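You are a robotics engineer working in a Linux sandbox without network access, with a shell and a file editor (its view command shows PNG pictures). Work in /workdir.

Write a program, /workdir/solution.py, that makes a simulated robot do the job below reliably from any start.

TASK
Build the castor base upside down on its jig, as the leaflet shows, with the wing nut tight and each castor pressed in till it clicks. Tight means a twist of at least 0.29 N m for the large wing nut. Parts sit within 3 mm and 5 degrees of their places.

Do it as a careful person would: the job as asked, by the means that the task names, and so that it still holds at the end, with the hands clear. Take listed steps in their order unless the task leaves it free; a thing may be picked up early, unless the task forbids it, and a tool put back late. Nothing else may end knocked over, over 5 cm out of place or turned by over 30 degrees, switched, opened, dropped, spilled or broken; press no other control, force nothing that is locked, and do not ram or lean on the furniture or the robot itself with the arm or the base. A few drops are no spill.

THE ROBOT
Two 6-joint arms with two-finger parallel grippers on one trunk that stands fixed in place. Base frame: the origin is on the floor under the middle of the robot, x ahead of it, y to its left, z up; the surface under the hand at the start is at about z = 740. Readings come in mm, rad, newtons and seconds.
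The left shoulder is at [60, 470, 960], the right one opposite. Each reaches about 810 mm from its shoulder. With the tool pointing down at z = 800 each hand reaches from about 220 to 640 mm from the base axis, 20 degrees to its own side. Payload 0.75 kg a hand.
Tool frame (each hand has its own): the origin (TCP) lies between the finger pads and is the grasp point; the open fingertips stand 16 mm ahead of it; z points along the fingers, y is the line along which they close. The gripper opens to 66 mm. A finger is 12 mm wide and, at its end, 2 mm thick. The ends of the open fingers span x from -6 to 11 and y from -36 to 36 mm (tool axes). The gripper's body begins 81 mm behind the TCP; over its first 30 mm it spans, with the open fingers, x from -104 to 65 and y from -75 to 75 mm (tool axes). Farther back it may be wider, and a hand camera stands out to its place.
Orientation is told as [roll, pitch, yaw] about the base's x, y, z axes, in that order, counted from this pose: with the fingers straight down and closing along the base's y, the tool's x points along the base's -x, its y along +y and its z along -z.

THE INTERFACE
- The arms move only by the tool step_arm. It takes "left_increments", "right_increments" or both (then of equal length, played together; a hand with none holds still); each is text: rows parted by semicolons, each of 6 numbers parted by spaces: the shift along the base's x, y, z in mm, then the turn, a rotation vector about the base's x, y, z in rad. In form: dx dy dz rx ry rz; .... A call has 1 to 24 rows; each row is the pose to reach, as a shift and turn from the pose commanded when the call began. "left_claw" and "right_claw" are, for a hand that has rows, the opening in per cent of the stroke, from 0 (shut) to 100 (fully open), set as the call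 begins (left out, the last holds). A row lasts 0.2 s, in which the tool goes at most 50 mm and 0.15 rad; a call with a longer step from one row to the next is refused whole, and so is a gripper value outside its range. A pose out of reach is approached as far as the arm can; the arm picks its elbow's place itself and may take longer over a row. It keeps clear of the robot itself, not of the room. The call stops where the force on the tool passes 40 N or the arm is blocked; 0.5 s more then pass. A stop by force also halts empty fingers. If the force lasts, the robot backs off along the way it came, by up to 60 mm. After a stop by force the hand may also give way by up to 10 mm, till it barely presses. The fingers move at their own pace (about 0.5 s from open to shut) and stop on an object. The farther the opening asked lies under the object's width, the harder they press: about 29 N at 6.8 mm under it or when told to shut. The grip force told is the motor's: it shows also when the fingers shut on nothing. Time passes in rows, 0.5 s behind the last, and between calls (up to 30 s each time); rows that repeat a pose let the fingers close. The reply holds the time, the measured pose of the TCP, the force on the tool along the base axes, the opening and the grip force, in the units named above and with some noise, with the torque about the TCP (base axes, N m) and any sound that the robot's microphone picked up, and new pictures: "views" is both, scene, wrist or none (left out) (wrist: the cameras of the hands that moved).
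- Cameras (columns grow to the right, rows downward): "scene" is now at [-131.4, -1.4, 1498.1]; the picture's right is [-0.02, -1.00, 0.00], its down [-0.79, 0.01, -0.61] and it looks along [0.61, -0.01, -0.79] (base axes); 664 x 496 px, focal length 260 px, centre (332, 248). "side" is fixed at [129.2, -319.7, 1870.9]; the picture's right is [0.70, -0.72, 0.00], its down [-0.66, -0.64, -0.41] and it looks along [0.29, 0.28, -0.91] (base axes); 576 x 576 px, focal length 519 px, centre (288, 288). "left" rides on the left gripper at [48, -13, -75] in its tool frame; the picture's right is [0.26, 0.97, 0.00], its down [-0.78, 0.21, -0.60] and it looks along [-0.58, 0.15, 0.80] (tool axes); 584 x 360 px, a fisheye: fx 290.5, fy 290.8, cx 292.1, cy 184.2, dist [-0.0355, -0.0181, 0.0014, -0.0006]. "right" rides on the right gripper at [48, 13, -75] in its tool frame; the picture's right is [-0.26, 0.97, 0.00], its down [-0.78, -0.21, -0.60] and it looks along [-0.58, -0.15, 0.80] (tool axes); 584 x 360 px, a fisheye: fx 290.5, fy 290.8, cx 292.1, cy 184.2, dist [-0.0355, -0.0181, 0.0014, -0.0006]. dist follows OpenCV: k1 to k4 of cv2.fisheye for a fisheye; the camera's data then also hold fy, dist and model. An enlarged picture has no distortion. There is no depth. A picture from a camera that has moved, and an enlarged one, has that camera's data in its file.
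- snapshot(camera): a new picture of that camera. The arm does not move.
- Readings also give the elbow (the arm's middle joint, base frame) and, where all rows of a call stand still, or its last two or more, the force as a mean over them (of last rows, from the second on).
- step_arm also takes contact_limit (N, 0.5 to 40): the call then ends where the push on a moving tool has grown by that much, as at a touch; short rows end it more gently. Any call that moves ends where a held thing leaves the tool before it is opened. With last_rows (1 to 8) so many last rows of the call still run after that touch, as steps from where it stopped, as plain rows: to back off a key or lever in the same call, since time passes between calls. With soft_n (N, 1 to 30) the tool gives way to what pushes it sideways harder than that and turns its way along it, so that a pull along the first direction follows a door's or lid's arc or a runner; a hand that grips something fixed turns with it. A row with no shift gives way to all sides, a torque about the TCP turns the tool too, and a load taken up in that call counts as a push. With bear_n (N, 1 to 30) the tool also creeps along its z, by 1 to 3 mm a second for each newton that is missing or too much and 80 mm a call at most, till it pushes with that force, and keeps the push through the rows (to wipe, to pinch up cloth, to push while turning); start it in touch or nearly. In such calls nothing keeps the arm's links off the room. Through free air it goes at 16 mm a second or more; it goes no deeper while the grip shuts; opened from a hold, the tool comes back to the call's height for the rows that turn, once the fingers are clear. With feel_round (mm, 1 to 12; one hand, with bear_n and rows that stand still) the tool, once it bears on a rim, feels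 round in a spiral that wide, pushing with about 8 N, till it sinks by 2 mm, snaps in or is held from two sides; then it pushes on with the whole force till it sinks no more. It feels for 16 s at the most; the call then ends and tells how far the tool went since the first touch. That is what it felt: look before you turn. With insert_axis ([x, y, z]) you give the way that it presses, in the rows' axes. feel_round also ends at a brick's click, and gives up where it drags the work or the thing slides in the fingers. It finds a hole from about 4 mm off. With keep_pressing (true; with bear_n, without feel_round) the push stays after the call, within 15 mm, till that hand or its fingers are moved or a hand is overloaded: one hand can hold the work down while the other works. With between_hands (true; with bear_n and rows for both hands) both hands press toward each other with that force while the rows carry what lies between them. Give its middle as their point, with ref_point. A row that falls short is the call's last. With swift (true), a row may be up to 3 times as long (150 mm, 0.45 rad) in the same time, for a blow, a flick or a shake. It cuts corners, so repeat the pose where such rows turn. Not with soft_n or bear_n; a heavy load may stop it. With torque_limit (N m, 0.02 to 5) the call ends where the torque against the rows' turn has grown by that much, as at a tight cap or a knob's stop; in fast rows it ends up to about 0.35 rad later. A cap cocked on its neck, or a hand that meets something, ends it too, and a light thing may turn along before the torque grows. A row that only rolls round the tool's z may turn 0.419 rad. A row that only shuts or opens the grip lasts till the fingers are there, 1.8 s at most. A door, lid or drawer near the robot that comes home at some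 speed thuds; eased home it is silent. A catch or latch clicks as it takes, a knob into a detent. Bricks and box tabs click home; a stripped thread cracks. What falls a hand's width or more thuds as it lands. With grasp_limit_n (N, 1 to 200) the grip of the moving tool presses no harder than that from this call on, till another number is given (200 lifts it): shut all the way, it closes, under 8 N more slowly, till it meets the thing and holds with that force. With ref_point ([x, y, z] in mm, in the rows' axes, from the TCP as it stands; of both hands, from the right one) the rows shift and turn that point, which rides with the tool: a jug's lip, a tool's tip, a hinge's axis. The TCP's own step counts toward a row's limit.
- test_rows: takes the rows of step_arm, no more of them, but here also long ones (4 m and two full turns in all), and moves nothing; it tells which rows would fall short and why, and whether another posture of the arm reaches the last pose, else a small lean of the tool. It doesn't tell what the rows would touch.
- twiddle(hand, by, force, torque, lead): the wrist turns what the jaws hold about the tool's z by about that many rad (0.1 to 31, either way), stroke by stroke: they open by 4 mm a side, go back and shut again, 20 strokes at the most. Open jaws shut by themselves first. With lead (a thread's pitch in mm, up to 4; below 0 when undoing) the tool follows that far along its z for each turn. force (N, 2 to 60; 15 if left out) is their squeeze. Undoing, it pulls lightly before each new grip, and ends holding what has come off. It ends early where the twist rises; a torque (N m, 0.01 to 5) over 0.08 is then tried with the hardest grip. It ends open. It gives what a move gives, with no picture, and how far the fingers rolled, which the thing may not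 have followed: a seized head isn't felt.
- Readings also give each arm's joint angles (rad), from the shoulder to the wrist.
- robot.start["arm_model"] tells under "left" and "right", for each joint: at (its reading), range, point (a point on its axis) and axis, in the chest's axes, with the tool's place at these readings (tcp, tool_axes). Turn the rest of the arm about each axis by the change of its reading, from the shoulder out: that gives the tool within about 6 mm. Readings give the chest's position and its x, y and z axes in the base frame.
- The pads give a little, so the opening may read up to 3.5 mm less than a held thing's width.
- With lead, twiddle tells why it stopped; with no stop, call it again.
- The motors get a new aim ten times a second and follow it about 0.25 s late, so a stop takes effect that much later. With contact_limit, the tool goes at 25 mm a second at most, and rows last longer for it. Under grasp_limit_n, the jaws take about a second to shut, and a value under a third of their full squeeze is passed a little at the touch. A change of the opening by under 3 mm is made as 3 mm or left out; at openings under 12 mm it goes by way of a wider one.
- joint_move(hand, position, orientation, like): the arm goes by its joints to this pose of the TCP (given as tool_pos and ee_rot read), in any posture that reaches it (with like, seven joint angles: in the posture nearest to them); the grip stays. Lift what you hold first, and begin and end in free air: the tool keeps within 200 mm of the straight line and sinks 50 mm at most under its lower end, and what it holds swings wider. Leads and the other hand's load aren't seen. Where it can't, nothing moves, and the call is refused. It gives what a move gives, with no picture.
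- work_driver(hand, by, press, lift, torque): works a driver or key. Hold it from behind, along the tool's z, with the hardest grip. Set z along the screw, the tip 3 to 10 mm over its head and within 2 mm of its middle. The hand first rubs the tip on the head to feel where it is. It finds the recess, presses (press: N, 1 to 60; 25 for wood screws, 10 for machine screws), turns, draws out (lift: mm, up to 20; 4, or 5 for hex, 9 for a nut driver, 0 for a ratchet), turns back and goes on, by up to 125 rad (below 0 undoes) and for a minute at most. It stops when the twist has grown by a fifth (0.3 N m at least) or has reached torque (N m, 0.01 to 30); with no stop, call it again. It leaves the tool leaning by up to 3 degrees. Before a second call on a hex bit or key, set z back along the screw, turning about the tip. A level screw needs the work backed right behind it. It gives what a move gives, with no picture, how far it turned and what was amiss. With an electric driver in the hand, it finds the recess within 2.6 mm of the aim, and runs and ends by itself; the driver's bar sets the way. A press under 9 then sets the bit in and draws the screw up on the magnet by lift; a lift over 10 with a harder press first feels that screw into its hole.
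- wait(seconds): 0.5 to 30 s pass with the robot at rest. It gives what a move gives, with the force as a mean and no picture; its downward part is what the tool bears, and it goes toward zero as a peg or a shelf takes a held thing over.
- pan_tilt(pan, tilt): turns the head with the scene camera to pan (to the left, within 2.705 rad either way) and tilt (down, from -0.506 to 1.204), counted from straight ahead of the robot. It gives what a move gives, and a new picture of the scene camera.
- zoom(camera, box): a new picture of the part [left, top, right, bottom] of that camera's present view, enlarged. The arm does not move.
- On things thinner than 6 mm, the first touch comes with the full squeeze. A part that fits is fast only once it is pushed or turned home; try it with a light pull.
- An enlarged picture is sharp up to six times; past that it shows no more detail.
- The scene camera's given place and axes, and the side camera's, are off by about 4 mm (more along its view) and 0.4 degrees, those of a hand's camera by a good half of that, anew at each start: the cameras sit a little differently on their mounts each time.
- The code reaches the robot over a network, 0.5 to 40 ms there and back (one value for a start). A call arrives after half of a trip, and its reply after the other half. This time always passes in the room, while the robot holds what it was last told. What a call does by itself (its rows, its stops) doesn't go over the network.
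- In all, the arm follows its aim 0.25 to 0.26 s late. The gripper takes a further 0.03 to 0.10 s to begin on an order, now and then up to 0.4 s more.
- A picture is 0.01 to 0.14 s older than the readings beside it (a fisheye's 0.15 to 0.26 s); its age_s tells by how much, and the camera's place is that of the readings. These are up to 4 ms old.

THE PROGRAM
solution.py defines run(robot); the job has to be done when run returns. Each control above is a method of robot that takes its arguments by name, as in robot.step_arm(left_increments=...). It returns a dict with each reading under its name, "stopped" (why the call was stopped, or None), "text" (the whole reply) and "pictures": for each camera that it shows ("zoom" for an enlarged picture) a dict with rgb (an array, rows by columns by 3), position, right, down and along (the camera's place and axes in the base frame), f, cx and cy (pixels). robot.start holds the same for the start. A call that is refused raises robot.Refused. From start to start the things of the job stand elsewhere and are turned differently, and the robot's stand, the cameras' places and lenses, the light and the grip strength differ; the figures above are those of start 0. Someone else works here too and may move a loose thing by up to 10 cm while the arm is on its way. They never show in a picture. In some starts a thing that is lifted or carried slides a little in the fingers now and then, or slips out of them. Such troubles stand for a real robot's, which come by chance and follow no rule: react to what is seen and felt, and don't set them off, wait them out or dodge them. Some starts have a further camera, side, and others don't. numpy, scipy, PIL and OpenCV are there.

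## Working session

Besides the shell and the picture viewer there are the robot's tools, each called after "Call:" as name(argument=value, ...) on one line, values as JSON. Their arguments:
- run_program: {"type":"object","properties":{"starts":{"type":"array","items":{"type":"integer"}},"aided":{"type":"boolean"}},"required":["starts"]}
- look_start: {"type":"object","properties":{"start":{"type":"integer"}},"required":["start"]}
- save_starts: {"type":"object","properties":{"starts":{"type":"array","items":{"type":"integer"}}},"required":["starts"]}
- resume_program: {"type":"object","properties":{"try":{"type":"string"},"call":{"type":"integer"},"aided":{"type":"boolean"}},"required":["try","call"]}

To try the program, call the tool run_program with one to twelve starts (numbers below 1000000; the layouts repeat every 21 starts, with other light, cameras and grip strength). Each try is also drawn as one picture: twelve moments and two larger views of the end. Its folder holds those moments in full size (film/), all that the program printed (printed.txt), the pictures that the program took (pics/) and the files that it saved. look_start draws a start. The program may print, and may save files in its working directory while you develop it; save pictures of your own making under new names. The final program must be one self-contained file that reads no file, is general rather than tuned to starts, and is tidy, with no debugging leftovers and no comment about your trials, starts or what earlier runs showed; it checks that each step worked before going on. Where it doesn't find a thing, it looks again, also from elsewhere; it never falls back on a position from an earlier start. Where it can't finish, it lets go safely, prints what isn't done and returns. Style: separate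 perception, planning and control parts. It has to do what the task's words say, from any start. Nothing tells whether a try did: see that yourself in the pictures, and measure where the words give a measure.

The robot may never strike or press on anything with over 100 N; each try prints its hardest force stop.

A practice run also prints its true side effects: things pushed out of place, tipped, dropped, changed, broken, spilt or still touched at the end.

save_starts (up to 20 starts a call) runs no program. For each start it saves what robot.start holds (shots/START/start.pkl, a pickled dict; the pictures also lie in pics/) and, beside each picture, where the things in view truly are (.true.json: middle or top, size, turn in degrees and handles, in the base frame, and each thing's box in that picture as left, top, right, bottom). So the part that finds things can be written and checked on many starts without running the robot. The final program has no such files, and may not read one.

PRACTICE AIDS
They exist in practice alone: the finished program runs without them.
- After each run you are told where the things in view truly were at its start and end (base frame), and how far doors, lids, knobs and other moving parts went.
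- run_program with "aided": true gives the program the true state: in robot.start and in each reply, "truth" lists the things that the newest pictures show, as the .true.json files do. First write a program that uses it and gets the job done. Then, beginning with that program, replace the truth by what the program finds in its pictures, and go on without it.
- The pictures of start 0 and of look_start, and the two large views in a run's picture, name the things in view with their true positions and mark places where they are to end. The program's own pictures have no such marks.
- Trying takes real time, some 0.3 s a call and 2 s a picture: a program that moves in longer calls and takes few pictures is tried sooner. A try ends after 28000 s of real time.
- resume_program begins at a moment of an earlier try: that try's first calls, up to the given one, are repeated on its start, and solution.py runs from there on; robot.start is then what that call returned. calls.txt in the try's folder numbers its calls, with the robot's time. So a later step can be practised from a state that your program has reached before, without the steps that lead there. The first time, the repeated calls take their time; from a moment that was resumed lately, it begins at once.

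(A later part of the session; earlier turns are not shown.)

```bash
cd /workdir; ls; wc -l src/* dev/*.py; ls runs
```

```text
__pycache__
dev
pics
runs
shots
solution.py
src
start0
viz
  107 src/00_head.py
   92 src/10_shape.py
   33 src/11_parts.py
  203 src/20_fit.py
   66 src/30_kin.py
   45 dev/base.py
   20 dev/e_cal.py
   35 dev/e_cal2.py
   18 dev/e_survey.py
   57 dev/lib.py
   26 dev/m_cal.py
   24 dev/m_err.py
   28 dev/m_hub.py
   23 dev/m_hub2.py
   33 dev/tools.py
   40 dev/xb.py
  850 total
002_start0
003_start0
003_start1
003_start2
003_start3
003_start4
003_start5
003_start6
003_start7
003_start8
003_start9
004_start0
005_start0
005_start2
```

```bash
cd /workdir; cat src/00_head.py src/10_shape.py src/11_parts.py
```

```text
"""Builds the five-legged castor base upside down on its jig, in the leaflet's order.

Parts of the program: geometry, part models, perception, planning, control and the job itself.
Lengths are in mm and angles in rad; a pose is a 4 x 4 matrix in the robot's base frame.
"""
import itertools
import math

import cv2
import numpy as np
from scipy.spatial import ConvexHull
from scipy.spatial.transform import Rotation

# ======================================================================================
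# Geometry
# ======================================================================================

EX, EY, EZ = np.eye(3)
DEG = math.pi / 180
DOWN = np.diag([-1.0, 1.0, -1.0])       # the tool's axes with the fingers straight down


def unit(v):
    v = np.asarray(v, float)
    return v / np.maximum(np.linalg.norm(v, axis=-1, keepdims=True), 1e-12)


def norm(v):
    return float(np.linalg.norm(v))


def wrap(angle):
    return (angle + math.pi) % (2 * math.pi) - math.pi


def rot(vector):
    """The rotation matrix of a rotation vector."""
    return cv2.Rodrigues(np.array(vector, float))[0]


def rotvec(matrix):
    return Rotation.from_matrix(matrix[:3, :3]).as_rotvec()


def frame(rotation=None, at=(0, 0, 0)):
    pose = np.eye(4)
    if rotation is not None:
        pose[:3, :3] = rotation
    pose[:3, 3] = at
    return pose


def shift(*xyz):
    return frame(at=xyz[0] if len(xyz) == 1 else xyz)


def turn(axis, angle):
    return frame(rot(np.asarray(axis, float) * angle))


def inverse(pose):
    return frame(pose[:3, :3].T, -pose[:3, :3].T @ pose[:3, 3])


def apply(pose, points):
    return np.asarray(points, float) @ pose[:3, :3].T + pose[:3, 3]


def raised(pose, height):
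    return shift(0, 0, height) @ pose


def heading(vector):
    return math.atan2(vector[1], vector[0])


def angle_between(a, b):
    return math.acos(float(np.clip(unit(a) @ unit(b), -1, 1)))


def swing(a, b):
    """The smallest rotation that takes direction a to direction b."""
    return rot(unit(np.cross(a, b)) * angle_between(a, b))


def twist(step):
    """The pose that a shift and a rotation vector (six numbers) stand for."""
    return frame(rot(step[3:]), step[:3])


def untwist(pose):
    return np.r_[pose[:3, 3], rotvec(pose)]


def difference(goal, pose):
    """The shift and rotation vector, along the base's axes, from pose to goal."""
    return np.r_[goal[:3, 3] - pose[:3, 3], rotvec(goal[:3, :3] @ pose[:3, :3].T)]


def stepped(pose, step):
    """The pose after a shift and a turn about its origin, both along the base's axes."""
    return frame(rot(step[3:]) @ pose[:3, :3], pose[:3, 3] + step[:3])


def blend(a, b, share):
    return stepped(a, difference(b, a) * share)


# ======================================================================================
# Part models
# ======================================================================================

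class Solid:
    """A convex piece of a thing."""

    def __init__(self, points):
        points = np.asarray(points, float)
        hull = ConvexHull(points)
        self.points = points[hull.vertices]
        self.planes = np.unique(hull.equations.round(5), axis=0)
        self.centre = (self.points.min(0) + self.points.max(0)) / 2
        self.radius = float(np.linalg.norm(self.points - self.centre, axis=1).max())


class Shape:
    """A rigid thing: its sharp edges and round walls for the eye, and its convex pieces."""

    def __init__(self, step=2.0):
        self.step = step
        self.edges = np.zeros((0, 12))      # place, tangent and the normals of the two faces
        self.walls = np.zeros((0, 9))       # place on the axis, axis, radius, its slope, spare
        self.solids = []

    def line(self, a, b, normal_a, normal_b):
        a, b = np.array(a, float), np.array(b, float)
        count = max(1, round(norm(b - a) / self.step + 0.013))
        places = a + np.outer((np.arange(count) + 0.5) / count, b - a)
        rest = np.r_[unit(b - a), unit(normal_a), unit(normal_b)]
        self.edges = np.vstack([self.edges, np.c_[places, np.tile(rest, (count, 1))]])

    def outline(self, corners, z, facing=1, closed=True):
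        """The level edges of an anticlockwise outline; z may be one height for each corner."""
        corners = np.c_[corners, np.broadcast_to(z, len(corners))]
        for a, b in list(zip(corners, np.roll(corners, -1, 0)))[:None if closed else -1]:
            self.line(a, b, facing * EZ, np.cross(b - a, EZ))

    def upright(self, before, corner, after, low, high):
        """The upright edge at a corner of an anticlockwise outline."""
        a, b, c = (np.r_[p, 0.0] for p in (before, corner, after))
        self.line(b + low * EZ, b + high * EZ, np.cross(b - a, EZ), np.cross(c - b, EZ))

    def ring(self, radius, z, facing=1, outward=1, base=np.eye(4), arc=(0, 2 * math.pi)):
        count = max(3, round(radius * (arc[1] - arc[0]) / self.step + 0.013))
        angles = arc[0] + (np.arange(count) + 0.5) / count * (arc[1] - arc[0])
        radial = np.c_[np.cos(angles), np.sin(angles), 0 * angles]
        axes = base[:3, :3].T
        rows = np.c_[apply(base, radial * radius + z * EZ), np.cross(EZ, radial) @ axes,
                     np.tile(facing * EZ @ axes, (count, 1)), outward * radial @ axes]
        self.edges = np.vstack([self.edges, rows])

    def wall(self, radius, low, high, base=np.eye(4), top_radius=None):
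        """A round wall, seen by its two outlines."""
        slope = 0 if top_radius is None else (top_radius - radius) / (high - low)
        count = max(1, round((high - low) / self.step + 0.013))
        rise = (np.arange(count) + 0.5) / count * (high - low)
        rows = np.c_[apply(base, np.outer(low + rise, EZ)), np.tile(base[:3, 2], (count, 1)),
                     radius + slope * rise, np.full(count, slope), np.zeros(count)]
        self.walls = np.vstack([self.walls, rows])

    def drum(self, radius, low, high, base=np.eye(4), top_radius=None, sides=16):
        angles = np.arange(sides) * 2 * math.pi / sides
        circle = np.c_[np.cos(angles), np.sin(angles), 0 * angles]
        points = np.r_[circle * radius + low * EZ, circle * (top_radius or radius) + high * EZ]
        self.solids.append(Solid(apply(base, points)))

    def block(self, xs, ys, zs, base=np.eye(4)):
        self.solids.append(Solid(apply(base, list(itertools.product(xs, ys, zs)))))

    def facing(self, eye):
        """The edge samples that face an eye in the thing's frame: places, tangents, numbers."""
        sight = unit(eye - self.edges[:, :3])
        front = np.maximum((sight * self.edges[:, 6:9]).sum(1), (sight * self.edges[:, 9:]).sum(1))
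        keep = np.flatnonzero(front > 0.05)
        places, tangents, numbers = [self.edges[keep, :3]], [self.edges[keep, 3:6]], [keep]
        if len(self.walls):
            centre, axis = self.walls[:, :3], self.walls[:, 3:6]
            radius, slope = self.walls[:, 6:7], self.walls[:, 7:8]
            rise = ((eye - centre) * axis).sum(1, keepdims=True)
            across = eye - centre - rise * axis
            cosine = (radius + slope * rise) / np.linalg.norm(across, axis=1, keepdims=True)
            keep = np.flatnonzero(abs(cosine[:, 0]) < 0.9)
            sine = np.sqrt(np.maximum(1 - cosine ** 2, 0))
            for k, side in enumerate((1, -1)):
                radial = unit(across) * cosine + side * sine * np.cross(axis, unit(across))
                places.append((centre + radial * radius)[keep])
                tangents.append(unit(axis + radial * slope)[keep])
                numbers.append(keep + len(self.edges) + k * len(self.walls))
        return np.vstack(places), np.vstack(tangents), np.concatenate(numbers)


TABLE = 740.0                               # the work top's height
HUB_TOP, STUD_TOP, JIG_FLOOR, SLOT_FLOOR = 62.0, 89.0, 12.0, 22.0       # above the work top
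SLOT_ANGLES = [k * 72 * DEG for k in (0, 1, -1, 2, -2)]


def hub_shape():
    """The hub on its jig. Origin: on the work top under the stud; x: along one slot."""
    hub = Shape(2.5)
    radius, back, front, wide, neck = 57.9, 33.25, 47.0, 15.93, 8.93
    mouth, gap = math.sqrt(radius ** 2 - neck ** 2), math.asin(neck / radius)
    slot = np.array([(mouth - 2, -neck - 10), (mouth, -neck), (front, -neck), (front, -wide),
                     (back, -wide), (back, wide), (front, wide), (front, neck), (mouth, neck),
                     (mouth - 2, neck + 10)])
    for angle in SLOT_ANGLES:
        corners = slot @ rot(EZ * angle)[:2, :2].T
        hub.outline(corners[1:-1], HUB_TOP, closed=False)
        hub.ring(radius, HUB_TOP, arc=(angle + gap, angle + 72 * DEG - gap))
        hub.upright(*corners[:3], SLOT_FLOOR, HUB_TOP)
        hub.upright(*corners[-3:], SLOT_FLOOR, HUB_TOP)
    hub.ring(radius, JIG_FLOOR, facing=-1)
    hub.wall(radius, JIG_FLOOR, HUB_TOP)
    hub.drum(radius - 0.5, 0, HUB_TOP, sides=25)
    hub.wall(4.85, HUB_TOP + 1, STUD_TOP - 1.5)
    hub.ring(4.0, STUD_TOP)
    hub.drum(4.9, HUB_TOP, STUD_TOP)
    hub.step = 7.0
    hub.ring(213.7, 21.7)
    hub.ring(172.4, 21.7, outward=-1)
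    hub.ring(172.4, JIG_FLOOR, facing=-1, outward=-1)
    hub.ring(215.6, 0, facing=-1)
    return hub
```

```bash
cd /workdir; cat src/20_fit.py src/30_kin.py
```

```text
# ======================================================================================
# Perception
# ======================================================================================

class Body:
    """A pose that a fit may adjust, with the spread of its first guess along its own axes."""

    def __init__(self, pose, spread=None, shape=None):
        self.pose, self.guess, self.shape = pose.copy(), pose.copy(), shape
        self.spread = None if spread is None else np.asarray(spread, float)
        if self.spread is not None and self.spread.ndim == 1:
            self.spread = np.diag(self.spread ** 2)
        self.covariance = self.spread
        self.support, self.seen = 0.0, 0


def level_spread(pose, across, up, lean, spin):
    """The covariance, along a pose's own axes, of spreads that are given along the base's."""
    axes = np.kron(np.eye(2), pose[:3, :3].T)
    return axes @ np.diag(np.square([across, across, up, lean, lean, spin])) @ axes.T


class View:
    """A picture without distortion, and the camera that took it."""

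    def __init__(self, picture, camera=None):
        self.rgb = np.asarray(picture["rgb"])
        axes = np.c_[picture["right"], picture["down"], picture["along"]]
        self.told = frame(Rotation.from_matrix(axes).as_matrix(), picture["position"])
        self.camera = camera or Body(self.told)
        self.f, self.centre = picture["f"], np.array([picture["cx"], picture["cy"]]) - 0.5
        self.size = np.array(self.rgb.shape[1::-1])
        self.covers = []                    # (shape, pose) of what stands in the way
        self.tensors = {}

    def project(self, points):
        local = apply(inverse(self.camera.pose), points)
        return local[..., :2] / np.maximum(local[..., 2:], 1.0) * self.f + self.centre

    def on_level(self, pixels, z):
        """Where the rays through these pixels meet a level plane."""
        pixels = np.asarray(pixels, float)
        rays = np.concatenate([(pixels - self.centre) / self.f, np.ones_like(pixels[..., :1])], -1)
        rays = rays @ self.camera.pose[:3, :3].T
        return self.camera.pose[:3, 3] + rays * (z - self.camera.pose[2, 3]) / rays[..., 2:]

    def contains(self, pixels, margin=0):
        return ((pixels >= margin) & (pixels <= self.size - 1 - margin)).all(-1)

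    def tensor(self, blur):
        """The products of the colour gradients, relative to the brightness round about."""
        if blur not in self.tensors:
            smooth = cv2.GaussianBlur(self.rgb.astype(np.float32), (0, 0), blur)
            light = cv2.GaussianBlur(smooth.mean(2), (0, 0), 4 + 2 * blur) + 40
            gain = (math.hypot(blur, 0.9) / 8 / light)[..., None]
            gx = cv2.Sobel(smooth, -1, 1, 0) * gain
            gy = cv2.Sobel(smooth, -1, 0, 1) * gain
            self.tensors[blur] = np.dstack([(gx * gx).mean(2), (gx * gy).mean(2), (gy * gy).mean(2)])
        return self.tensors[blur]

    def contrast(self, pixels, normals, blur):
        """How strong an edge with these normals is at these pixels (samples x places x 2)."""
        tensor = cv2.remap(self.tensor(blur), pixels.astype(np.float32), None, cv2.INTER_LINEAR)
        x, y = normals[:, :1], normals[:, 1:]
        across = tensor[..., 0] * x * x + 2 * tensor[..., 1] * x * y + tensor[..., 2] * y * y
        along = tensor[..., 0] + tensor[..., 2] - across
        return np.sqrt(np.maximum(across - 3 * along, 0))


def hidden(eye, points, covers):
    """Which of the points a convex piece of the covers, (shape, pose) each, hides from the eye."""
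    result = np.zeros(len(points), bool)
    for shape, pose in covers:
        back = inverse(pose)
        start = apply(back, eye)
        rays = apply(back, points) - start
        lengths = np.linalg.norm(rays, axis=1)
        for solid in shape.solids:
            to_centre = solid.centre - start
            reach = rays @ to_centre / lengths
            near = np.flatnonzero((to_centre @ to_centre - reach ** 2 < solid.radius ** 2) & ~result)
            if not len(near):
                continue
            height = solid.planes[:, :3] @ start + solid.planes[:, 3] + 0.3
            rate = rays[near] @ solid.planes[:, :3].T
            cross = -height / np.where(abs(rate) < 1e-9, 1e-9, rate)
            enter = np.where(rate < 0, cross, 0).max(1)
            leave = np.where(rate >= 0, cross, 1).min(1)
            result[near] = enter < np.minimum(leave, 1)
    return result


def visible_edges(view, body, others=()):
    """The edge samples of a body that the view shows: places, tangents (own frame), numbers."""
    eye = view.camera.pose[:3, 3]
    places, tangents, numbers = body.shape.facing(apply(inverse(body.pose), eye))
    world = apply(body.pose, places)
    ahead = (world - eye) @ view.camera.pose[:3, 2] > 10
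    keep = np.flatnonzero(ahead & view.contains(view.project(world), 3))
    covers = [(b.shape, b.pose) for b in dict.fromkeys([body, *others])]
    covers += [(s, view.camera.pose @ p if mounted else p) for s, p, mounted in view.covers]
    keep = keep[~hidden(eye, world[keep], covers)]
    return places[keep], tangents[keep], numbers[keep]


def edge_pixels(view, body, places, tangents):
    """Where edge samples lie in the picture, their normals there and their camera coordinates."""
    relative = inverse(view.camera.pose) @ body.pose
    local = apply(relative, places)
    along = tangents @ relative[:3, :3].T
    flat = local[:, :2] / local[:, 2:]
    way = unit(along[:, :2] - flat * along[:, 2:])
    return flat * view.f + view.centre, np.c_[-way[:, 1], way[:, 0]], local


FAINT = 0.018       # the contrast at which an edge counts half


def match_edges(view, pixels, normals, width):
    """The offset of the picture's edge from each sample along its normal, and its trust."""
    blur = 0.7 if width < 3 else 1.2
    steps = np.arange(-math.ceil(2.5 * width) - 1, math.ceil(2.5 * width) + 2.0)
    profile = view.contrast(pixels[:, None] + normals[:, None] * steps[:, None], normals, blur)
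    left, middle, right = profile[:, :-2], profile[:, 1:-1], profile[:, 2:]
    peak = (middle > left) & (middle >= right)
    offsets = steps[1:-1] + peak * (left - right) / np.minimum(2 * (left - 2 * middle + right), -1e-9)
    rivals = cv2.dilate(profile, np.ones((1, 7), np.uint8))[:, 1:-1]
    strength = peak * middle ** 2 / (middle ** 2 + FAINT ** 2 + (0.3 * rivals) ** 2)
    weight = strength ** 2 * np.exp(-0.5 * (offsets / width) ** 2)
    total = weight.sum(1)
    return (weight * offsets).sum(1) / np.maximum(total, 1e-9), total / (total + 0.15)


def fit(sightings, widths=(5, 3, 2, 1.3, 1, 1)):
    """Adjusts the free bodies and cameras till the models' edges lie on the pictures' edges.

    sightings is a list of (view, bodies). Each body is left with its covariance, the number of
    its edge samples that were in sight and the share of them that found an edge.
    """
    bodies = dict.fromkeys(b for view, group in sightings for b in (view.camera, *group))
    free = [b for b in bodies if b.spread is not None]
    slots = {b: slice(6 * i, 6 * i + 6) for i, b in enumerate(free)}
    samples = {}
    for count, width in enumerate(widths):
        normal, pull = np.zeros((6 * len(free),) * 2), np.zeros(6 * len(free))
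        for body in free:
            weight = np.linalg.inv(body.spread)
            normal[slots[body], slots[body]] = weight
            pull[slots[body]] = weight @ untwist(inverse(body.pose) @ body.guess)
        trusts = {b: [] for b in bodies}
        for view, group in sightings:
            for body in group:
                if count % 2 == 0:
                    samples[view, body] = visible_edges(view, body, group)
                places, tangents, _ = samples[view, body]
                if not len(places):
                    continue
                pixels, normals, local = edge_pixels(view, body, places, tangents)
                offsets, trust = match_edges(view, pixels, normals, width)
                trusts[body].append(trust)
                slope = np.c_[normals, -(normals * local[:, :2]).sum(1) / local[:, 2]]
                slope *= view.f / local[:, 2:]
                jacobian = np.zeros((len(places), len(pull)))
                if view.camera in slots:
                    jacobian[:, slots[view.camera]] = np.c_[-slope, np.cross(slope, local)]
                if body in slots:
                    own = slope @ (view.camera.pose[:3, :3].T @ body.pose[:3, :3])
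                    jacobian[:, slots[body]] = np.c_[own, np.cross(places, own)]
                weighted = jacobian.T * (trust / (1.5 * width ** 2))
                normal += weighted @ jacobian
                pull += weighted @ offsets
        covariance = np.linalg.inv(normal) if free else normal
        step = covariance @ pull
        for body in free:
            body.pose = body.pose @ twist(step[slots[body]])
            body.covariance = covariance[slots[body], slots[body]]
    for body, parts in trusts.items():
        body.seen = sum(map(len, parts))
        body.support = float(np.concatenate(parts).mean()) if parts else 0.0


def best_offset(view, bodies, reach):
    """The shift in the picture, up to reach pixels, that lays the bodies' edges best on its edges."""
    found = [edge_pixels(view, b, *visible_edges(view, b, bodies)[:2])[:2] for b in bodies]
    pixels, normals = (np.vstack(part) for part in zip(*found))
    if len(pixels) < 8:
        return np.zeros(2), 0.0
    thin = slice(None, None, 1 + len(pixels) // 300)
    pitch = max(1.5, reach / 14)
    steps = np.arange(-round(reach / pitch), round(reach / pitch) + 1) * pitch
    grid = np.stack(np.meshgrid(steps, steps), -1).reshape(-1, 2)
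    contrast = view.contrast(pixels[thin, None] + grid, normals[thin], 1.2 if pitch < 3 else 2.0)
    score = (contrast ** 2 / (contrast ** 2 + (2 * FAINT) ** 2)).mean(0)
    best = np.argmax(score * (1 - 0.15 * (grid ** 2).sum(1) / reach ** 2))
    return grid[best], float(score[best])


def aim_camera(view, bodies, reach):
    """Turns the view's camera so that the bodies fall where the picture shows them."""
    offset, _ = best_offset(view, bodies, reach)
    view.camera.pose = view.camera.pose @ frame(rot(np.array([offset[1], -offset[0], 0]) / view.f))


# ======================================================================================
# Planning
# ======================================================================================

class Chain:
    """The kinematics of one arm: waist, shoulder, elbow, forearm roll, wrist pitch and roll."""

    UPPER, FORE, HAND = np.array([59.55, 0.0, 300.0]), 300.0, 199.75
    JOINTS = [0, 1, 3, 4, 5, 6]             # the readings have a seventh, unused, joint
    AXES = np.array([EZ, EY, EY, EZ, EY, EZ])

    def __init__(self, model, chest):
        self.shoulder = np.array(chest, float) + model["point"][1]
        self.signs = np.array([model["axis"][0][2], 1, 1] * 2, float)
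        self.signs[3:] = self.signs[0], 1, self.signs[0]
        self.low, self.high = np.array(model["range"])[self.JOINTS].T

    def links(self, q):
        """The rotation after each joint and the place of each joint; the TCP comes last."""
        turns, rotation = [], np.eye(3)
        for axis, angle in zip(self.AXES, q * self.signs):
            rotation = rotation @ rot(axis * angle)
            turns.append(rotation)
        elbow = self.shoulder + turns[1] @ self.UPPER
        wrist = elbow + turns[2][:, 2] * self.FORE
        tcp = wrist + rotation[:, 2] * self.HAND
        return np.array(turns), np.array([self.shoulder] * 2 + [elbow] + [wrist] * 3 + [tcp])

    def forward(self, q):
        turns, places = self.links(q)
        return frame(turns[5], places[6])

    def jacobian(self, q):
        turns, places = self.links(q)
        axes = np.einsum("jab,jb->ja", turns, self.AXES) * self.signs[:, None]
        return np.c_[np.cross(axes, places[6] - places[:6]), axes].T

    def stretch(self, pose):
        """How far the wrist is from the shoulder."""
        return norm(pose[:3, 3] - pose[:3, 2] * self.HAND - self.shoulder)

    def postures(self, pose):
        """The joint angles, elbow up, that reach a pose: none, one or two."""
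        wrist = pose[:3, 3] - pose[:3, 2] * self.HAND - self.shoulder
        upper, length = norm(self.UPPER), norm(wrist)
        cosine = (length ** 2 - upper ** 2 - self.FORE ** 2) / (2 * upper * self.FORE)
        if abs(cosine) > 1:
            return []
        bend, crank = math.acos(cosine), math.atan2(self.UPPER[0], self.UPPER[2])
        lift = math.atan2(self.FORE * math.sin(bend), upper + self.FORE * cosine)
        waist = heading(wrist)
        shoulder = math.atan2(math.hypot(*wrist[:2]), wrist[2]) - lift - crank
        rest = (rot(EZ * waist) @ rot(EY * (shoulder + bend + crank))).T @ pose[:3, :3]
        pitch = math.acos(float(np.clip(rest[2, 2], -1, 1)))
        first, last = math.atan2(rest[1, 2], rest[0, 2]), math.atan2(rest[2, 1], -rest[2, 0])
        found = []
        for ends in ((first, pitch, last), (wrap(first + math.pi), -pitch, wrap(last + math.pi))):
            q = np.array([waist, shoulder, bend + crank, *ends]) * self.signs
            if (q > self.low + 0.03).all() and (q < self.high - 0.03).all():
                found.append(q)
        return found

    def nearest(self, pose, q):
        return min(self.postures(pose), key=lambda other: abs(other - q).max(), default=None)
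```

```bash
cd /workdir; cat dev/lib.py dev/tools.py dev/xb.py dev/mk.sh
```

```text
import glob,sys
sys.path.insert(0,'/workdir/dev')
for _f in sorted(glob.glob('/workdir/src/*.py')): exec(compile(open(_f).read(),_f,'exec'))
from tools import load,pics,tile,rect
import pickle,json,time,os
def draw(view,bodies,scale=1,crop=None,gamma=1,pad=15):
    im=cv2.resize((255*(view.rgb/255.)**gamma).astype(np.uint8),None,fx=scale,fy=scale,interpolation=cv2.INTER_CUBIC); allp=[]
    for b in bodies:
        pl,tg,_=visible_edges(view,b,bodies)
        if not len(pl): continue
        px,n,_=edge_pixels(view,b,pl,tg); o,t=match_edges(view,px,n,1.)
        if crop is None or crop is True or b is crop: allp.append(px)
        for p,tt in zip(px,t):
            q=(p+.5)*scale-.5
            cv2.circle(im,(int(round(q[0])),int(round(q[1]))),1,(0,255,0) if tt>.4 else (255,0,0),-1)
    if crop is not None and allp:
        a=np.vstack(allp); lo=np.maximum((a.min(0)-pad)*scale,0).astype(int); hi=((a.max(0)+pad)*scale).astype(int)
        im=im[lo[1]:hi[1],lo[0]:hi[0]]
    return im
def shapefit(build,P,sight,free,iters=6,widths=(3,2,1.3,1,1,1),prior=3.):
    """build(P)->dict name->Shape; sight: [(view,[bodies with .kind])]; fits params `free` with all poses"""
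    for it in range(iters):
        S=build(P)
        for v,g in sight:
            for b in g: b.shape=S[b.kind]
        dS=[build({**P,k:P[k]+1e-3}) for k in free]
        bodies=[b for b in dict.fromkeys(b for v,g in sight for b in(v.camera,*g)) if b.spread is not None]
        sl={b:slice(6*i,6*i+6) for i,b in enumerate(bodies)}; n=6*len(bodies); N=np.zeros((n+len(free),)*2); g_=np.zeros(len(N))
        N[n:,n:]=np.eye(len(free))/prior**2; w=widths[min(it,len(widths)-1)]; res=[]
        for b in bodies:
            W=np.linalg.inv(b.spread); N[sl[b],sl[b]]=W; g_[sl[b]]=W@untwist(inverse(b.pose)@b.guess)
        for v,g in sight:
            for b in g:
                pl,tg,num=visible_edges(v,b,g)
                if not len(pl): continue
                px,nm,loc=edge_pixels(v,b,pl,tg); o,t=match_edges(v,px,nm,w)
                s=np.c_[nm,-(nm*loc[:,:2]).sum(1)/loc[:,2]]*v.f/loc[:,2:]
                J=np.zeros((len(pl),len(N))); own=s@(v.camera.pose[:3,:3].T@b.pose[:3,:3])
                if v.camera in sl: J[:,sl[v.camera]]=np.c_[-s,np.cross(s,loc)]
                if b in sl: J[:,sl[b]]=np.c_[own,np.cross(pl,own)]
                eye=apply(inverse(b.pose),v.camera.pose[:3,3])
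                for k,d in enumerate(dS):
                    p2,_,n2=d[b.kind].facing(eye); m=dict(zip(n2,p2))
                    dp=np.array([m.get(i,p)-p for i,p in zip(num,pl)])/1e-3; dp[np.abs(dp).max(1)>500]=0
                    J[:,n+k]=(dp*own).sum(1)
                Wt=J.T*(t/w**2); N+=Wt@J; g_+=Wt@o; res.append(np.c_[o,t])
        C=np.linalg.inv(N); st=C@g_
        for b in bodies: b.pose=b.pose@twist(st[sl[b]])
        for k,name in enumerate(free): P[name]+=st[n+k]
    r=np.vstack(res); print('rms',np.sqrt((r[:,0]**2*r[:,1]).sum()/r[:,1].sum()).round(3),'trust',r[:,1].mean().round(2))
    print({k:(round(float(P[k]),2),round(float(np.sqrt(C[n+i,n+i])),2)) for i,k in enumerate(free)})
    S=build(P)
    for v,g in sight:
        for b in g: b.shape=S[b.kind]
    return S
def kb(kind,S,pose,spread=None):
    b=Body(pose,spread,S[kind]); b.kind=kind; return b
import numpy as np, cv2, json, glob, os
from PIL import Image
np.set_printoptions(precision=3,suppress=True,linewidth=170)
def load(f):
    f=f[:-4] if f.endswith('.png') else f
    c=json.load(open(f+'.json'))
    for k in('position','right','down','along'): c[k]=np.array(c[k])
    c['rgb']=np.array(Image.open(f+'.png').convert('RGB')); return c
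def pics(run): return [f for f in sorted(glob.glob(f'/workdir/runs/{run}/pics/*.png')) if not os.path.basename(f).startswith('000')]
def proj(c,P):
    d=np.asarray(P,float)-c['position']; z=d@c['along']
    return np.stack([c['cx']+c['f']*(d@c['right'])/z,c['cy']+c['f']*(d@c['down'])/z],-1)
def back(c,uv,z):
    uv=np.asarray(uv,float)
    d=c['along']+(uv[...,:1]-c['cx'])/c['f']*c['right']+(uv[...,1:]-c['cy'])/c['f']*c['down']
    return c['position']+d*((z-c['position'][2])/d[...,2:])
def rect(c,ctr,yaw,hw,hh,s=5,grid=10,gamma=1):
    xs=np.arange(-hw*s,hw*s)/s; ys=-np.arange(-hh*s,hh*s)/s
    X,Y=np.meshgrid(xs,ys); a=np.radians(yaw)
    P=np.stack([ctr[0]+X*np.cos(a)-Y*np.sin(a),ctr[1]+X*np.sin(a)+Y*np.cos(a),X*0+ctr[2]],-1)
    uv=(proj(c,P)-.5).astype(np.float32)
    im=cv2.remap(c['rgb'],uv[...,0],uv[...,1],cv2.INTER_CUBIC)
    im=(255*(im/255.)**gamma).astype(np.uint8)
    if grid:
        for x in range(-(hw//grid)*grid,hw,grid):
            for y in range(-(hh//grid)*grid,hh,grid):
                cv2.circle(im,(int((x+hw)*s),int((hh-y)*s)),2 if x*y==0 else 1,(255,0,0),-1)
    return im
def tile(ims,n,f):
    H=max(i.shape[0] for i in ims);W=max(i.shape[1] for i in ims)
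    out=np.zeros((H*((len(ims)+n-1)//n),W*n,3),np.uint8)
    for k,i in enumerate(ims): out[k//n*H:k//n*H+i.shape[0],k%n*W:k%n*W+i.shape[1]]=i
    Image.fromarray(out).save(f if '/' in f else '/workdir/viz/'+f)
import pickle,time
np.set_printoptions(precision=3,suppress=True,linewidth=170)
def aimR(az,tilt,roll=0): return rot(EZ*az)@rot(-EY*tilt)@DOWN@rot(EZ*roll)
class XB:
    def __init__(s,robot):
        s.r=robot; s.last=robot.start; s.scene=robot.start.get('pictures',{}).get('scene'); s.log=[]
        s.ch={h:Chain(robot.start['arm_model'][h],[0,0,960]) for h in('left','right')}
        s.cmd={h:s.pose(h) for h in s.ch}
    def pose(s,h): return frame(Rotation.from_euler('xyz',s.last[h+'_ee_rot']).as_matrix()@DOWN,s.last[h+'_tool_pos'])
    def q(s,h): return np.array(s.last[h+'_joint angles'])[Chain.JOINTS]
    def rec(s,tag,**k): s.log.append(dict(tag=tag,cmd={h:c.copy() for h,c in s.cmd.items()},**{a:b for a,b in s.last.items() if a not in('pictures','arm_model')},**k))
    def send(s,h,poses,claw=None,**k):
        if claw is not None: k[h+'_claw']=claw
        for i in range(0,len(poses),24):
            rows=[difference(p,s.cmd[h]) for p in poses[i:i+24]]
            s.last=s.r.step_arm(**{h+'_increments':';'.join(' '.join('%.4f'%v for v in r) for r in rows)},**k)
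            s.cmd[h]=poses[i:i+24][-1]; s.rec('move',h=h)
            if s.last['stopped']: s.cmd[h]=s.pose(h); break
        return s.last
    def lin(s,h,T,step=35,hold=0,**k):
        d=difference(T,s.cmd[h]); n=max(1,math.ceil(max(norm(d[:3])/step,norm(d[3:])/.12)))
        return s.send(h,[blend(s.cmd[h],T,min(1,(i+1)/n)) for i in range(n+hold)],**k)
    def joint(s,h,q1,hold=0,**k):
        c=s.ch[h]; q0=c.nearest(s.cmd[h],s.q(h)); q0=s.q(h) if q0 is None else q0
        n=1
        while True:
            ps=[s.cmd[h]]+[c.forward(q0+(q1-q0)*(i+1)/n) for i in range(n)]
            ds=np.array([difference(a,b) for a,b in zip(ps[1:],ps)])
            if np.linalg.norm(ds[:,:3],axis=1).max()<48 and np.linalg.norm(ds[:,3:],axis=1).max()<.145 and abs(q1-q0).max()/n<.25: break
            n+=1
        return s.send(h,ps[1:]+ps[-1:]*hold,**k)
    def go(s,h,T,**k): return s.joint(h,s.ch[h].nearest(T,s.q(h)*[1,1,1,.3,1,.3]),**k)
    def look(s,pan,tilt):
        r=s.r.pan_tilt(pan=pan,tilt=tilt); s.scene=r['pictures']['scene']; s.last=r
    def zoom(s,P,f):
        u,v=View(s.scene).project(P); H,W=s.scene['rgb'].shape[:2]; k=min(6,f/s.scene['f'])
        return s.r.zoom(camera='scene',box=[u-W/2/k,v-H/2/k,u+W/2/k,v+H/2/k])['pictures']['zoom']
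    def wz(s,h,box=(92,0,492,360),tag='pic'):
        p=s.r.zoom(camera=h,box=list(box))['pictures']['zoom']; s.rec(tag,h=h,pic=p); return p
    def save(s): pickle.dump(s.log,open('log.pkl','wb'))
#!/bin/bash
# experiment build: all finished src pieces + xb + experiment
cd /workdir; cat $(ls src/*.py | grep -v '^src/9') dev/xb.py "$@" > solution.py; python3 -m py_compile solution.py && echo built
```

```bash
cd /workdir; ls runs/004_start0/pics runs/002_start0/pics viz; cat dev/e_cal2.py dev/m_err.py dev/m_cal.py
```

```text
runs/002_start0/pics:
000_left.json
000_left.png
000_right.json
000_right.png
000_scene.json
000_scene.png
000_side.json
000_side.png
001_zoom.json
001_zoom.png
002_zoom.json
002_zoom.png
003_zoom.json
003_zoom.png
004_zoom.json
004_zoom.png
005_zoom.json
005_zoom.png
006_zoom.json
006_zoom.png
007_zoom.json
007_zoom.png
008_zoom.json
008_zoom.png
009_zoom.json
009_zoom.png

runs/004_start0/pics:
000_left.json
000_left.png
000_right.json
000_right.png
000_scene.json
000_scene.png
000_side.json
000_side.png
002_scene.json
002_scene.png
005_zoom.json
005_zoom.png
006_zoom.json
006_zoom.png
007_zoom.json
007_zoom.png
011_zoom.json
011_zoom.png
012_zoom.json
012_zoom.png
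013_zoom.json
013_zoom.png
016_zoom.json
016_zoom.png
017_zoom.json
017_zoom.png
018_zoom.json
018_zoom.png
022_zoom.json
022_zoom.png
023_zoom.json
023_zoom.png
024_zoom.json
024_zoom.png
027_zoom.json
027_zoom.png
028_zoom.json
028_zoom.png
029_zoom.json
029_zoom.png
033_zoom.json
033_zoom.png
034_zoom.json
034_zoom.png
035_zoom.json
035_zoom.png
038_zoom.json
038_zoom.png
039_zoom.json
039_zoom.png
040_zoom.json
040_zoom.png
044_zoom.json
044_zoom.png
045_zoom.json
045_zoom.png
046_zoom.json
046_zoom.png
049_zoom.json
049_zoom.png
050_zoom.json
050_zoom.png
051_zoom.json
051_zoom.png
055_zoom.json
055_zoom.png
056_zoom.json
056_zoom.png
057_zoom.json
057_zoom.png
060_zoom.json
060_zoom.png
061_zoom.json
061_zoom.png
062_zoom.json
062_zoom.png
066_zoom.json
066_zoom.png
067_zoom.json
067_zoom.png
068_zoom.json
068_zoom.png
072_zoom.json
072_zoom.png
073_zoom.json
073_zoom.png
074_zoom.json
074_zoom.png

viz:
a.png
b.png
side0.png
side12.png
side18.png
side6.png
def run(robot):
    b=XB(robot); rng=np.random.default_rng(1)
    w=[t for t in robot.start['truth'] if t['name']=='clamp washer'][0]['centre']
    hub=np.array([w[0]+170,w[1]+265,790.])
    park={'left':frame(aimR(.3,0),[330,550,1080]),'right':frame(aimR(-.3,0),[330,-550,1080])}
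    for h in park: b.go(h,park[h])
    b.look(0,.85); b.rec('scene',pic=b.zoom(hub,1150),hub=hub)
    for h,sg in(('right',1),('left',-1)):
        c=b.ch[h]; n=0; cam=np.array([48,13*sg,-75]); al=np.array([-.58,-.15*sg,.8]); qs=[]
        while len(qs)<22:
            p=hub+np.r_[rng.uniform(-260,120),rng.uniform(-330,330),rng.uniform(100,200)]
            az=heading(p-c.shoulder)+rng.uniform(-1,1); R=aimR(az,rng.uniform(-.2,1.3),rng.choice([0,0,1,-1,2.6,-2.6])+rng.uniform(-.4,.4))
            T=frame(R,p)
            if angle_between(R@al,hub-apply(T,cam))>.5 or c.stretch(T)>598: continue
            if min(apply(T,[[-110,0,-100],[65,0,-80],[0,80,-80],[0,-80,-80]])[:,2])<880: continue
            q=c.nearest(T,np.zeros(6))
            if q is None or abs(q[4])<.3 or abs(q[3])>1.7: continue
            qs.append(q)
        qs.sort(key=lambda q:q[5]); ok=0
        for q in qs:
            q0=b.q(h)
            low=min(min(apply(c.forward(q0+(q-q0)*t),[[0,0,16],[-110,0,-100],[65,0,-80],[0,80,-80],[0,-80,-80]])[:,2]) for t in np.linspace(0,1,12))
            if low<860: continue
            b.joint(h,q,hold=2); b.wz(h); ok+=1
            if ok%3==0:
                b.lin(h,stepped(b.cmd[h],np.r_[rng.uniform(-4,4,3),rng.uniform(-.03,.03,3)]),hold=2); b.wz(h)
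        b.lin(h,raised(b.cmd[h],40)); b.go(h,park[h]); print(h,ok)
    # does the jig turn?
    h='right'; a=-144*DEG; rad=np.array([math.cos(a),math.sin(a),0]); tan=np.cross(EZ,rad)
    T=frame(aimR(a+math.pi,0.15,0),hub+rad*46+[0,0,50])
    b.go(h,T,claw=0); b.lin(h,stepped(b.cmd[h],difference(T,b.pose(h))),hold=2); b.wz(h,tag='turn')
    r=b.lin(h,raised(b.cmd[h],-32),step=5,contact_limit=8); print(r['stopped'],b.pose(h)[:3,3]-hub); b.wz(h,tag='turn')
    r=b.lin(h,shift(tan*40)@b.cmd[h],step=4,contact_limit=12); print(r['stopped'],b.pose(h)[:3,3]-hub,r[h+'_ft_force']); b.wz(h,tag='turn')
    b.lin(h,raised(b.cmd[h],60)); b.go(h,park[h]); b.rec('scene',pic=b.zoom(hub,1150),hub=hub)
    b.save()
from lib import *
from scipy.optimize import least_squares
D=[d for d in pickle.load(open('cal.pkl','rb')) if d['sup']>.4]
st=pickle.load(open('/workdir/shots/0/start.pkl','rb')); CH={h:Chain(st['arm_model'][h],[0,0,960]) for h in('left','right')}
def grav(c,q):
    T,P=c.links(q); ax=np.einsum("jab,jb->ja",T,c.AXES)*c.signs[:,None]
    ms=[(1,.79,P[1]+T[1]@[20.7,0,226]),(2,.32,P[2]+T[2]@[0,0,106]),(3,.41,P[2]+T[3]@[0,6.8,251]),(4,.115,P[3]+T[4]@[-10,0,47]),(5,.42,P[3]+T[5]@[-34,0,94]),(5,.17,P[3]+T[5]@[0,0,140])]
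    return np.array([sum(np.cross(p-P[j],[0,0,-9.81*m])@ax[j] for k,m,p in ms if k>=j) for j in range(6)])/1000
for d in D:
    c=CH[d['h']]; d['qr']=c.nearest(d['tool'],d['q']); d['qc']=c.nearest(d['cmd'],d['q']); d['g']=grav(c,d['qr']); d['qt']=c.nearest(d['true'],d['q'])
if __name__=='__main__':
  for run in('005_start2','005_start0'):
    for h in CH:
      c=CH[h]; E=[d for d in D if d['run']==run and d['h']==h]
      for name,use in(('off',(0,)),('off+mount',(0,1)),('+flex',(0,1,2)),('+play',(0,1,2,3)),('+base',(0,1,2,3,4))):
        def res(x,pr=True):
            x=x.reshape(5,6)*np.isin(np.arange(5),use)[:,None]; r=[]
            for d in E:
                T=twist(x[4]*[100,100,100,.1,.1,.1])@c.forward(d['qr']+x[0]+x[2]*d['g']+x[3]*np.tanh(d['g']/.03))@twist(x[1]*[100,100,100,1,1,1])
                r.append(difference(d['true'],T)*[1,1,1,200,200,200])
            return np.r_[np.ravel(r),(x/np.array([.1,.02,.05,.02,.05])[:,None]).ravel()*.5] if pr else np.array(r)
        s=least_squares(res,np.zeros(30),loss='soft_l1'); r=res(s.x,False)
        print(run[-1],h,len(E),name,'rms mm',np.sqrt((r[:,:3]**2).mean(0)).round(2),'deg',(np.sqrt((r[:,3:]**2).mean(0))/200/DEG).round(2))
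        if name in('+base',): x=s.x.reshape(5,6); print(' off',x[0]/DEG,'\n mount',x[1,:3]*100,x[1,3:]/DEG,'\n flex deg/Nm',x[2]/DEG,'\n play',x[3]/DEG,'\n base',x[4,:3]*100,x[4,3:]*.1/DEG)
from lib import *
import sys
out=[]
for run in sys.argv[1:]:
    log=pickle.load(open(f'/workdir/runs/{run}/log.pkl','rb')); S=hub_shape()
    sc=[l for l in log if l['tag']=='scene']; hp=shift(*sc[0]['hub'][:2],740)
    for l in sc:
        v=View(l['pic']); hub=Body(hp,[20,20,5,.005,.005,.1],S); aim=best_offset(v,[hub],15)[0]; p=hp[:3,3]+[0,0,50]
        hub.pose[:3,3]+=v.on_level(v.project(p)+aim,790)-p; fit([(v,[hub])]); print('scene',untwist(hub.pose),hub.support)
    hub=Body(hp,None,S); ims=[]
    for l in log:
        if l['tag'] not in('pic','turn'): continue
        h=l['h']; best=None
        for roll in (0,-.05,.05):
            v=View(l['pic']); v.camera.spread=np.diag(np.square([15,15,15,.08,.08,.08])); v.camera.pose=v.camera.pose@turn(EZ,roll)
            aim_camera(v,[hub],40); fit([(v,[hub])],(8,6,4,3,2,1.3,1,1))
            if best is None or hub.support>best[0]: best=(hub.support,v)
        sup,v=best
        tool=frame(Rotation.from_euler('xyz',l[h+'_ee_rot']).as_matrix()@DOWN,l[h+'_tool_pos']); mount=inverse(tool)@v.told
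        true=v.camera.pose@inverse(mount); q=np.array(l[h+'_joint angles'])[Chain.JOINTS]
        d=difference(true,tool); d[3:]/=DEG; e=difference(tool,l['cmd'][h]); e[3:]/=DEG
        if run==sys.argv[1]: print(h[0],'%.2f'%sup,q.round(1),'err',d.round(1),'lag',e.round(1))
        out.append(dict(run=run,h=h,q=q,tool=tool,true=true,sup=sup,cmd=l['cmd'][h],tag=l['tag'],mount=mount,cov=v.camera.covariance,i=[id(x) for x in log].index(id(l))))
        if l['tag']=='turn': ims.append(draw(v,[hub])[::2,::2])
    tile(ims,3,'a.png')
pickle.dump(out,open('cal.pkl','wb'))
```

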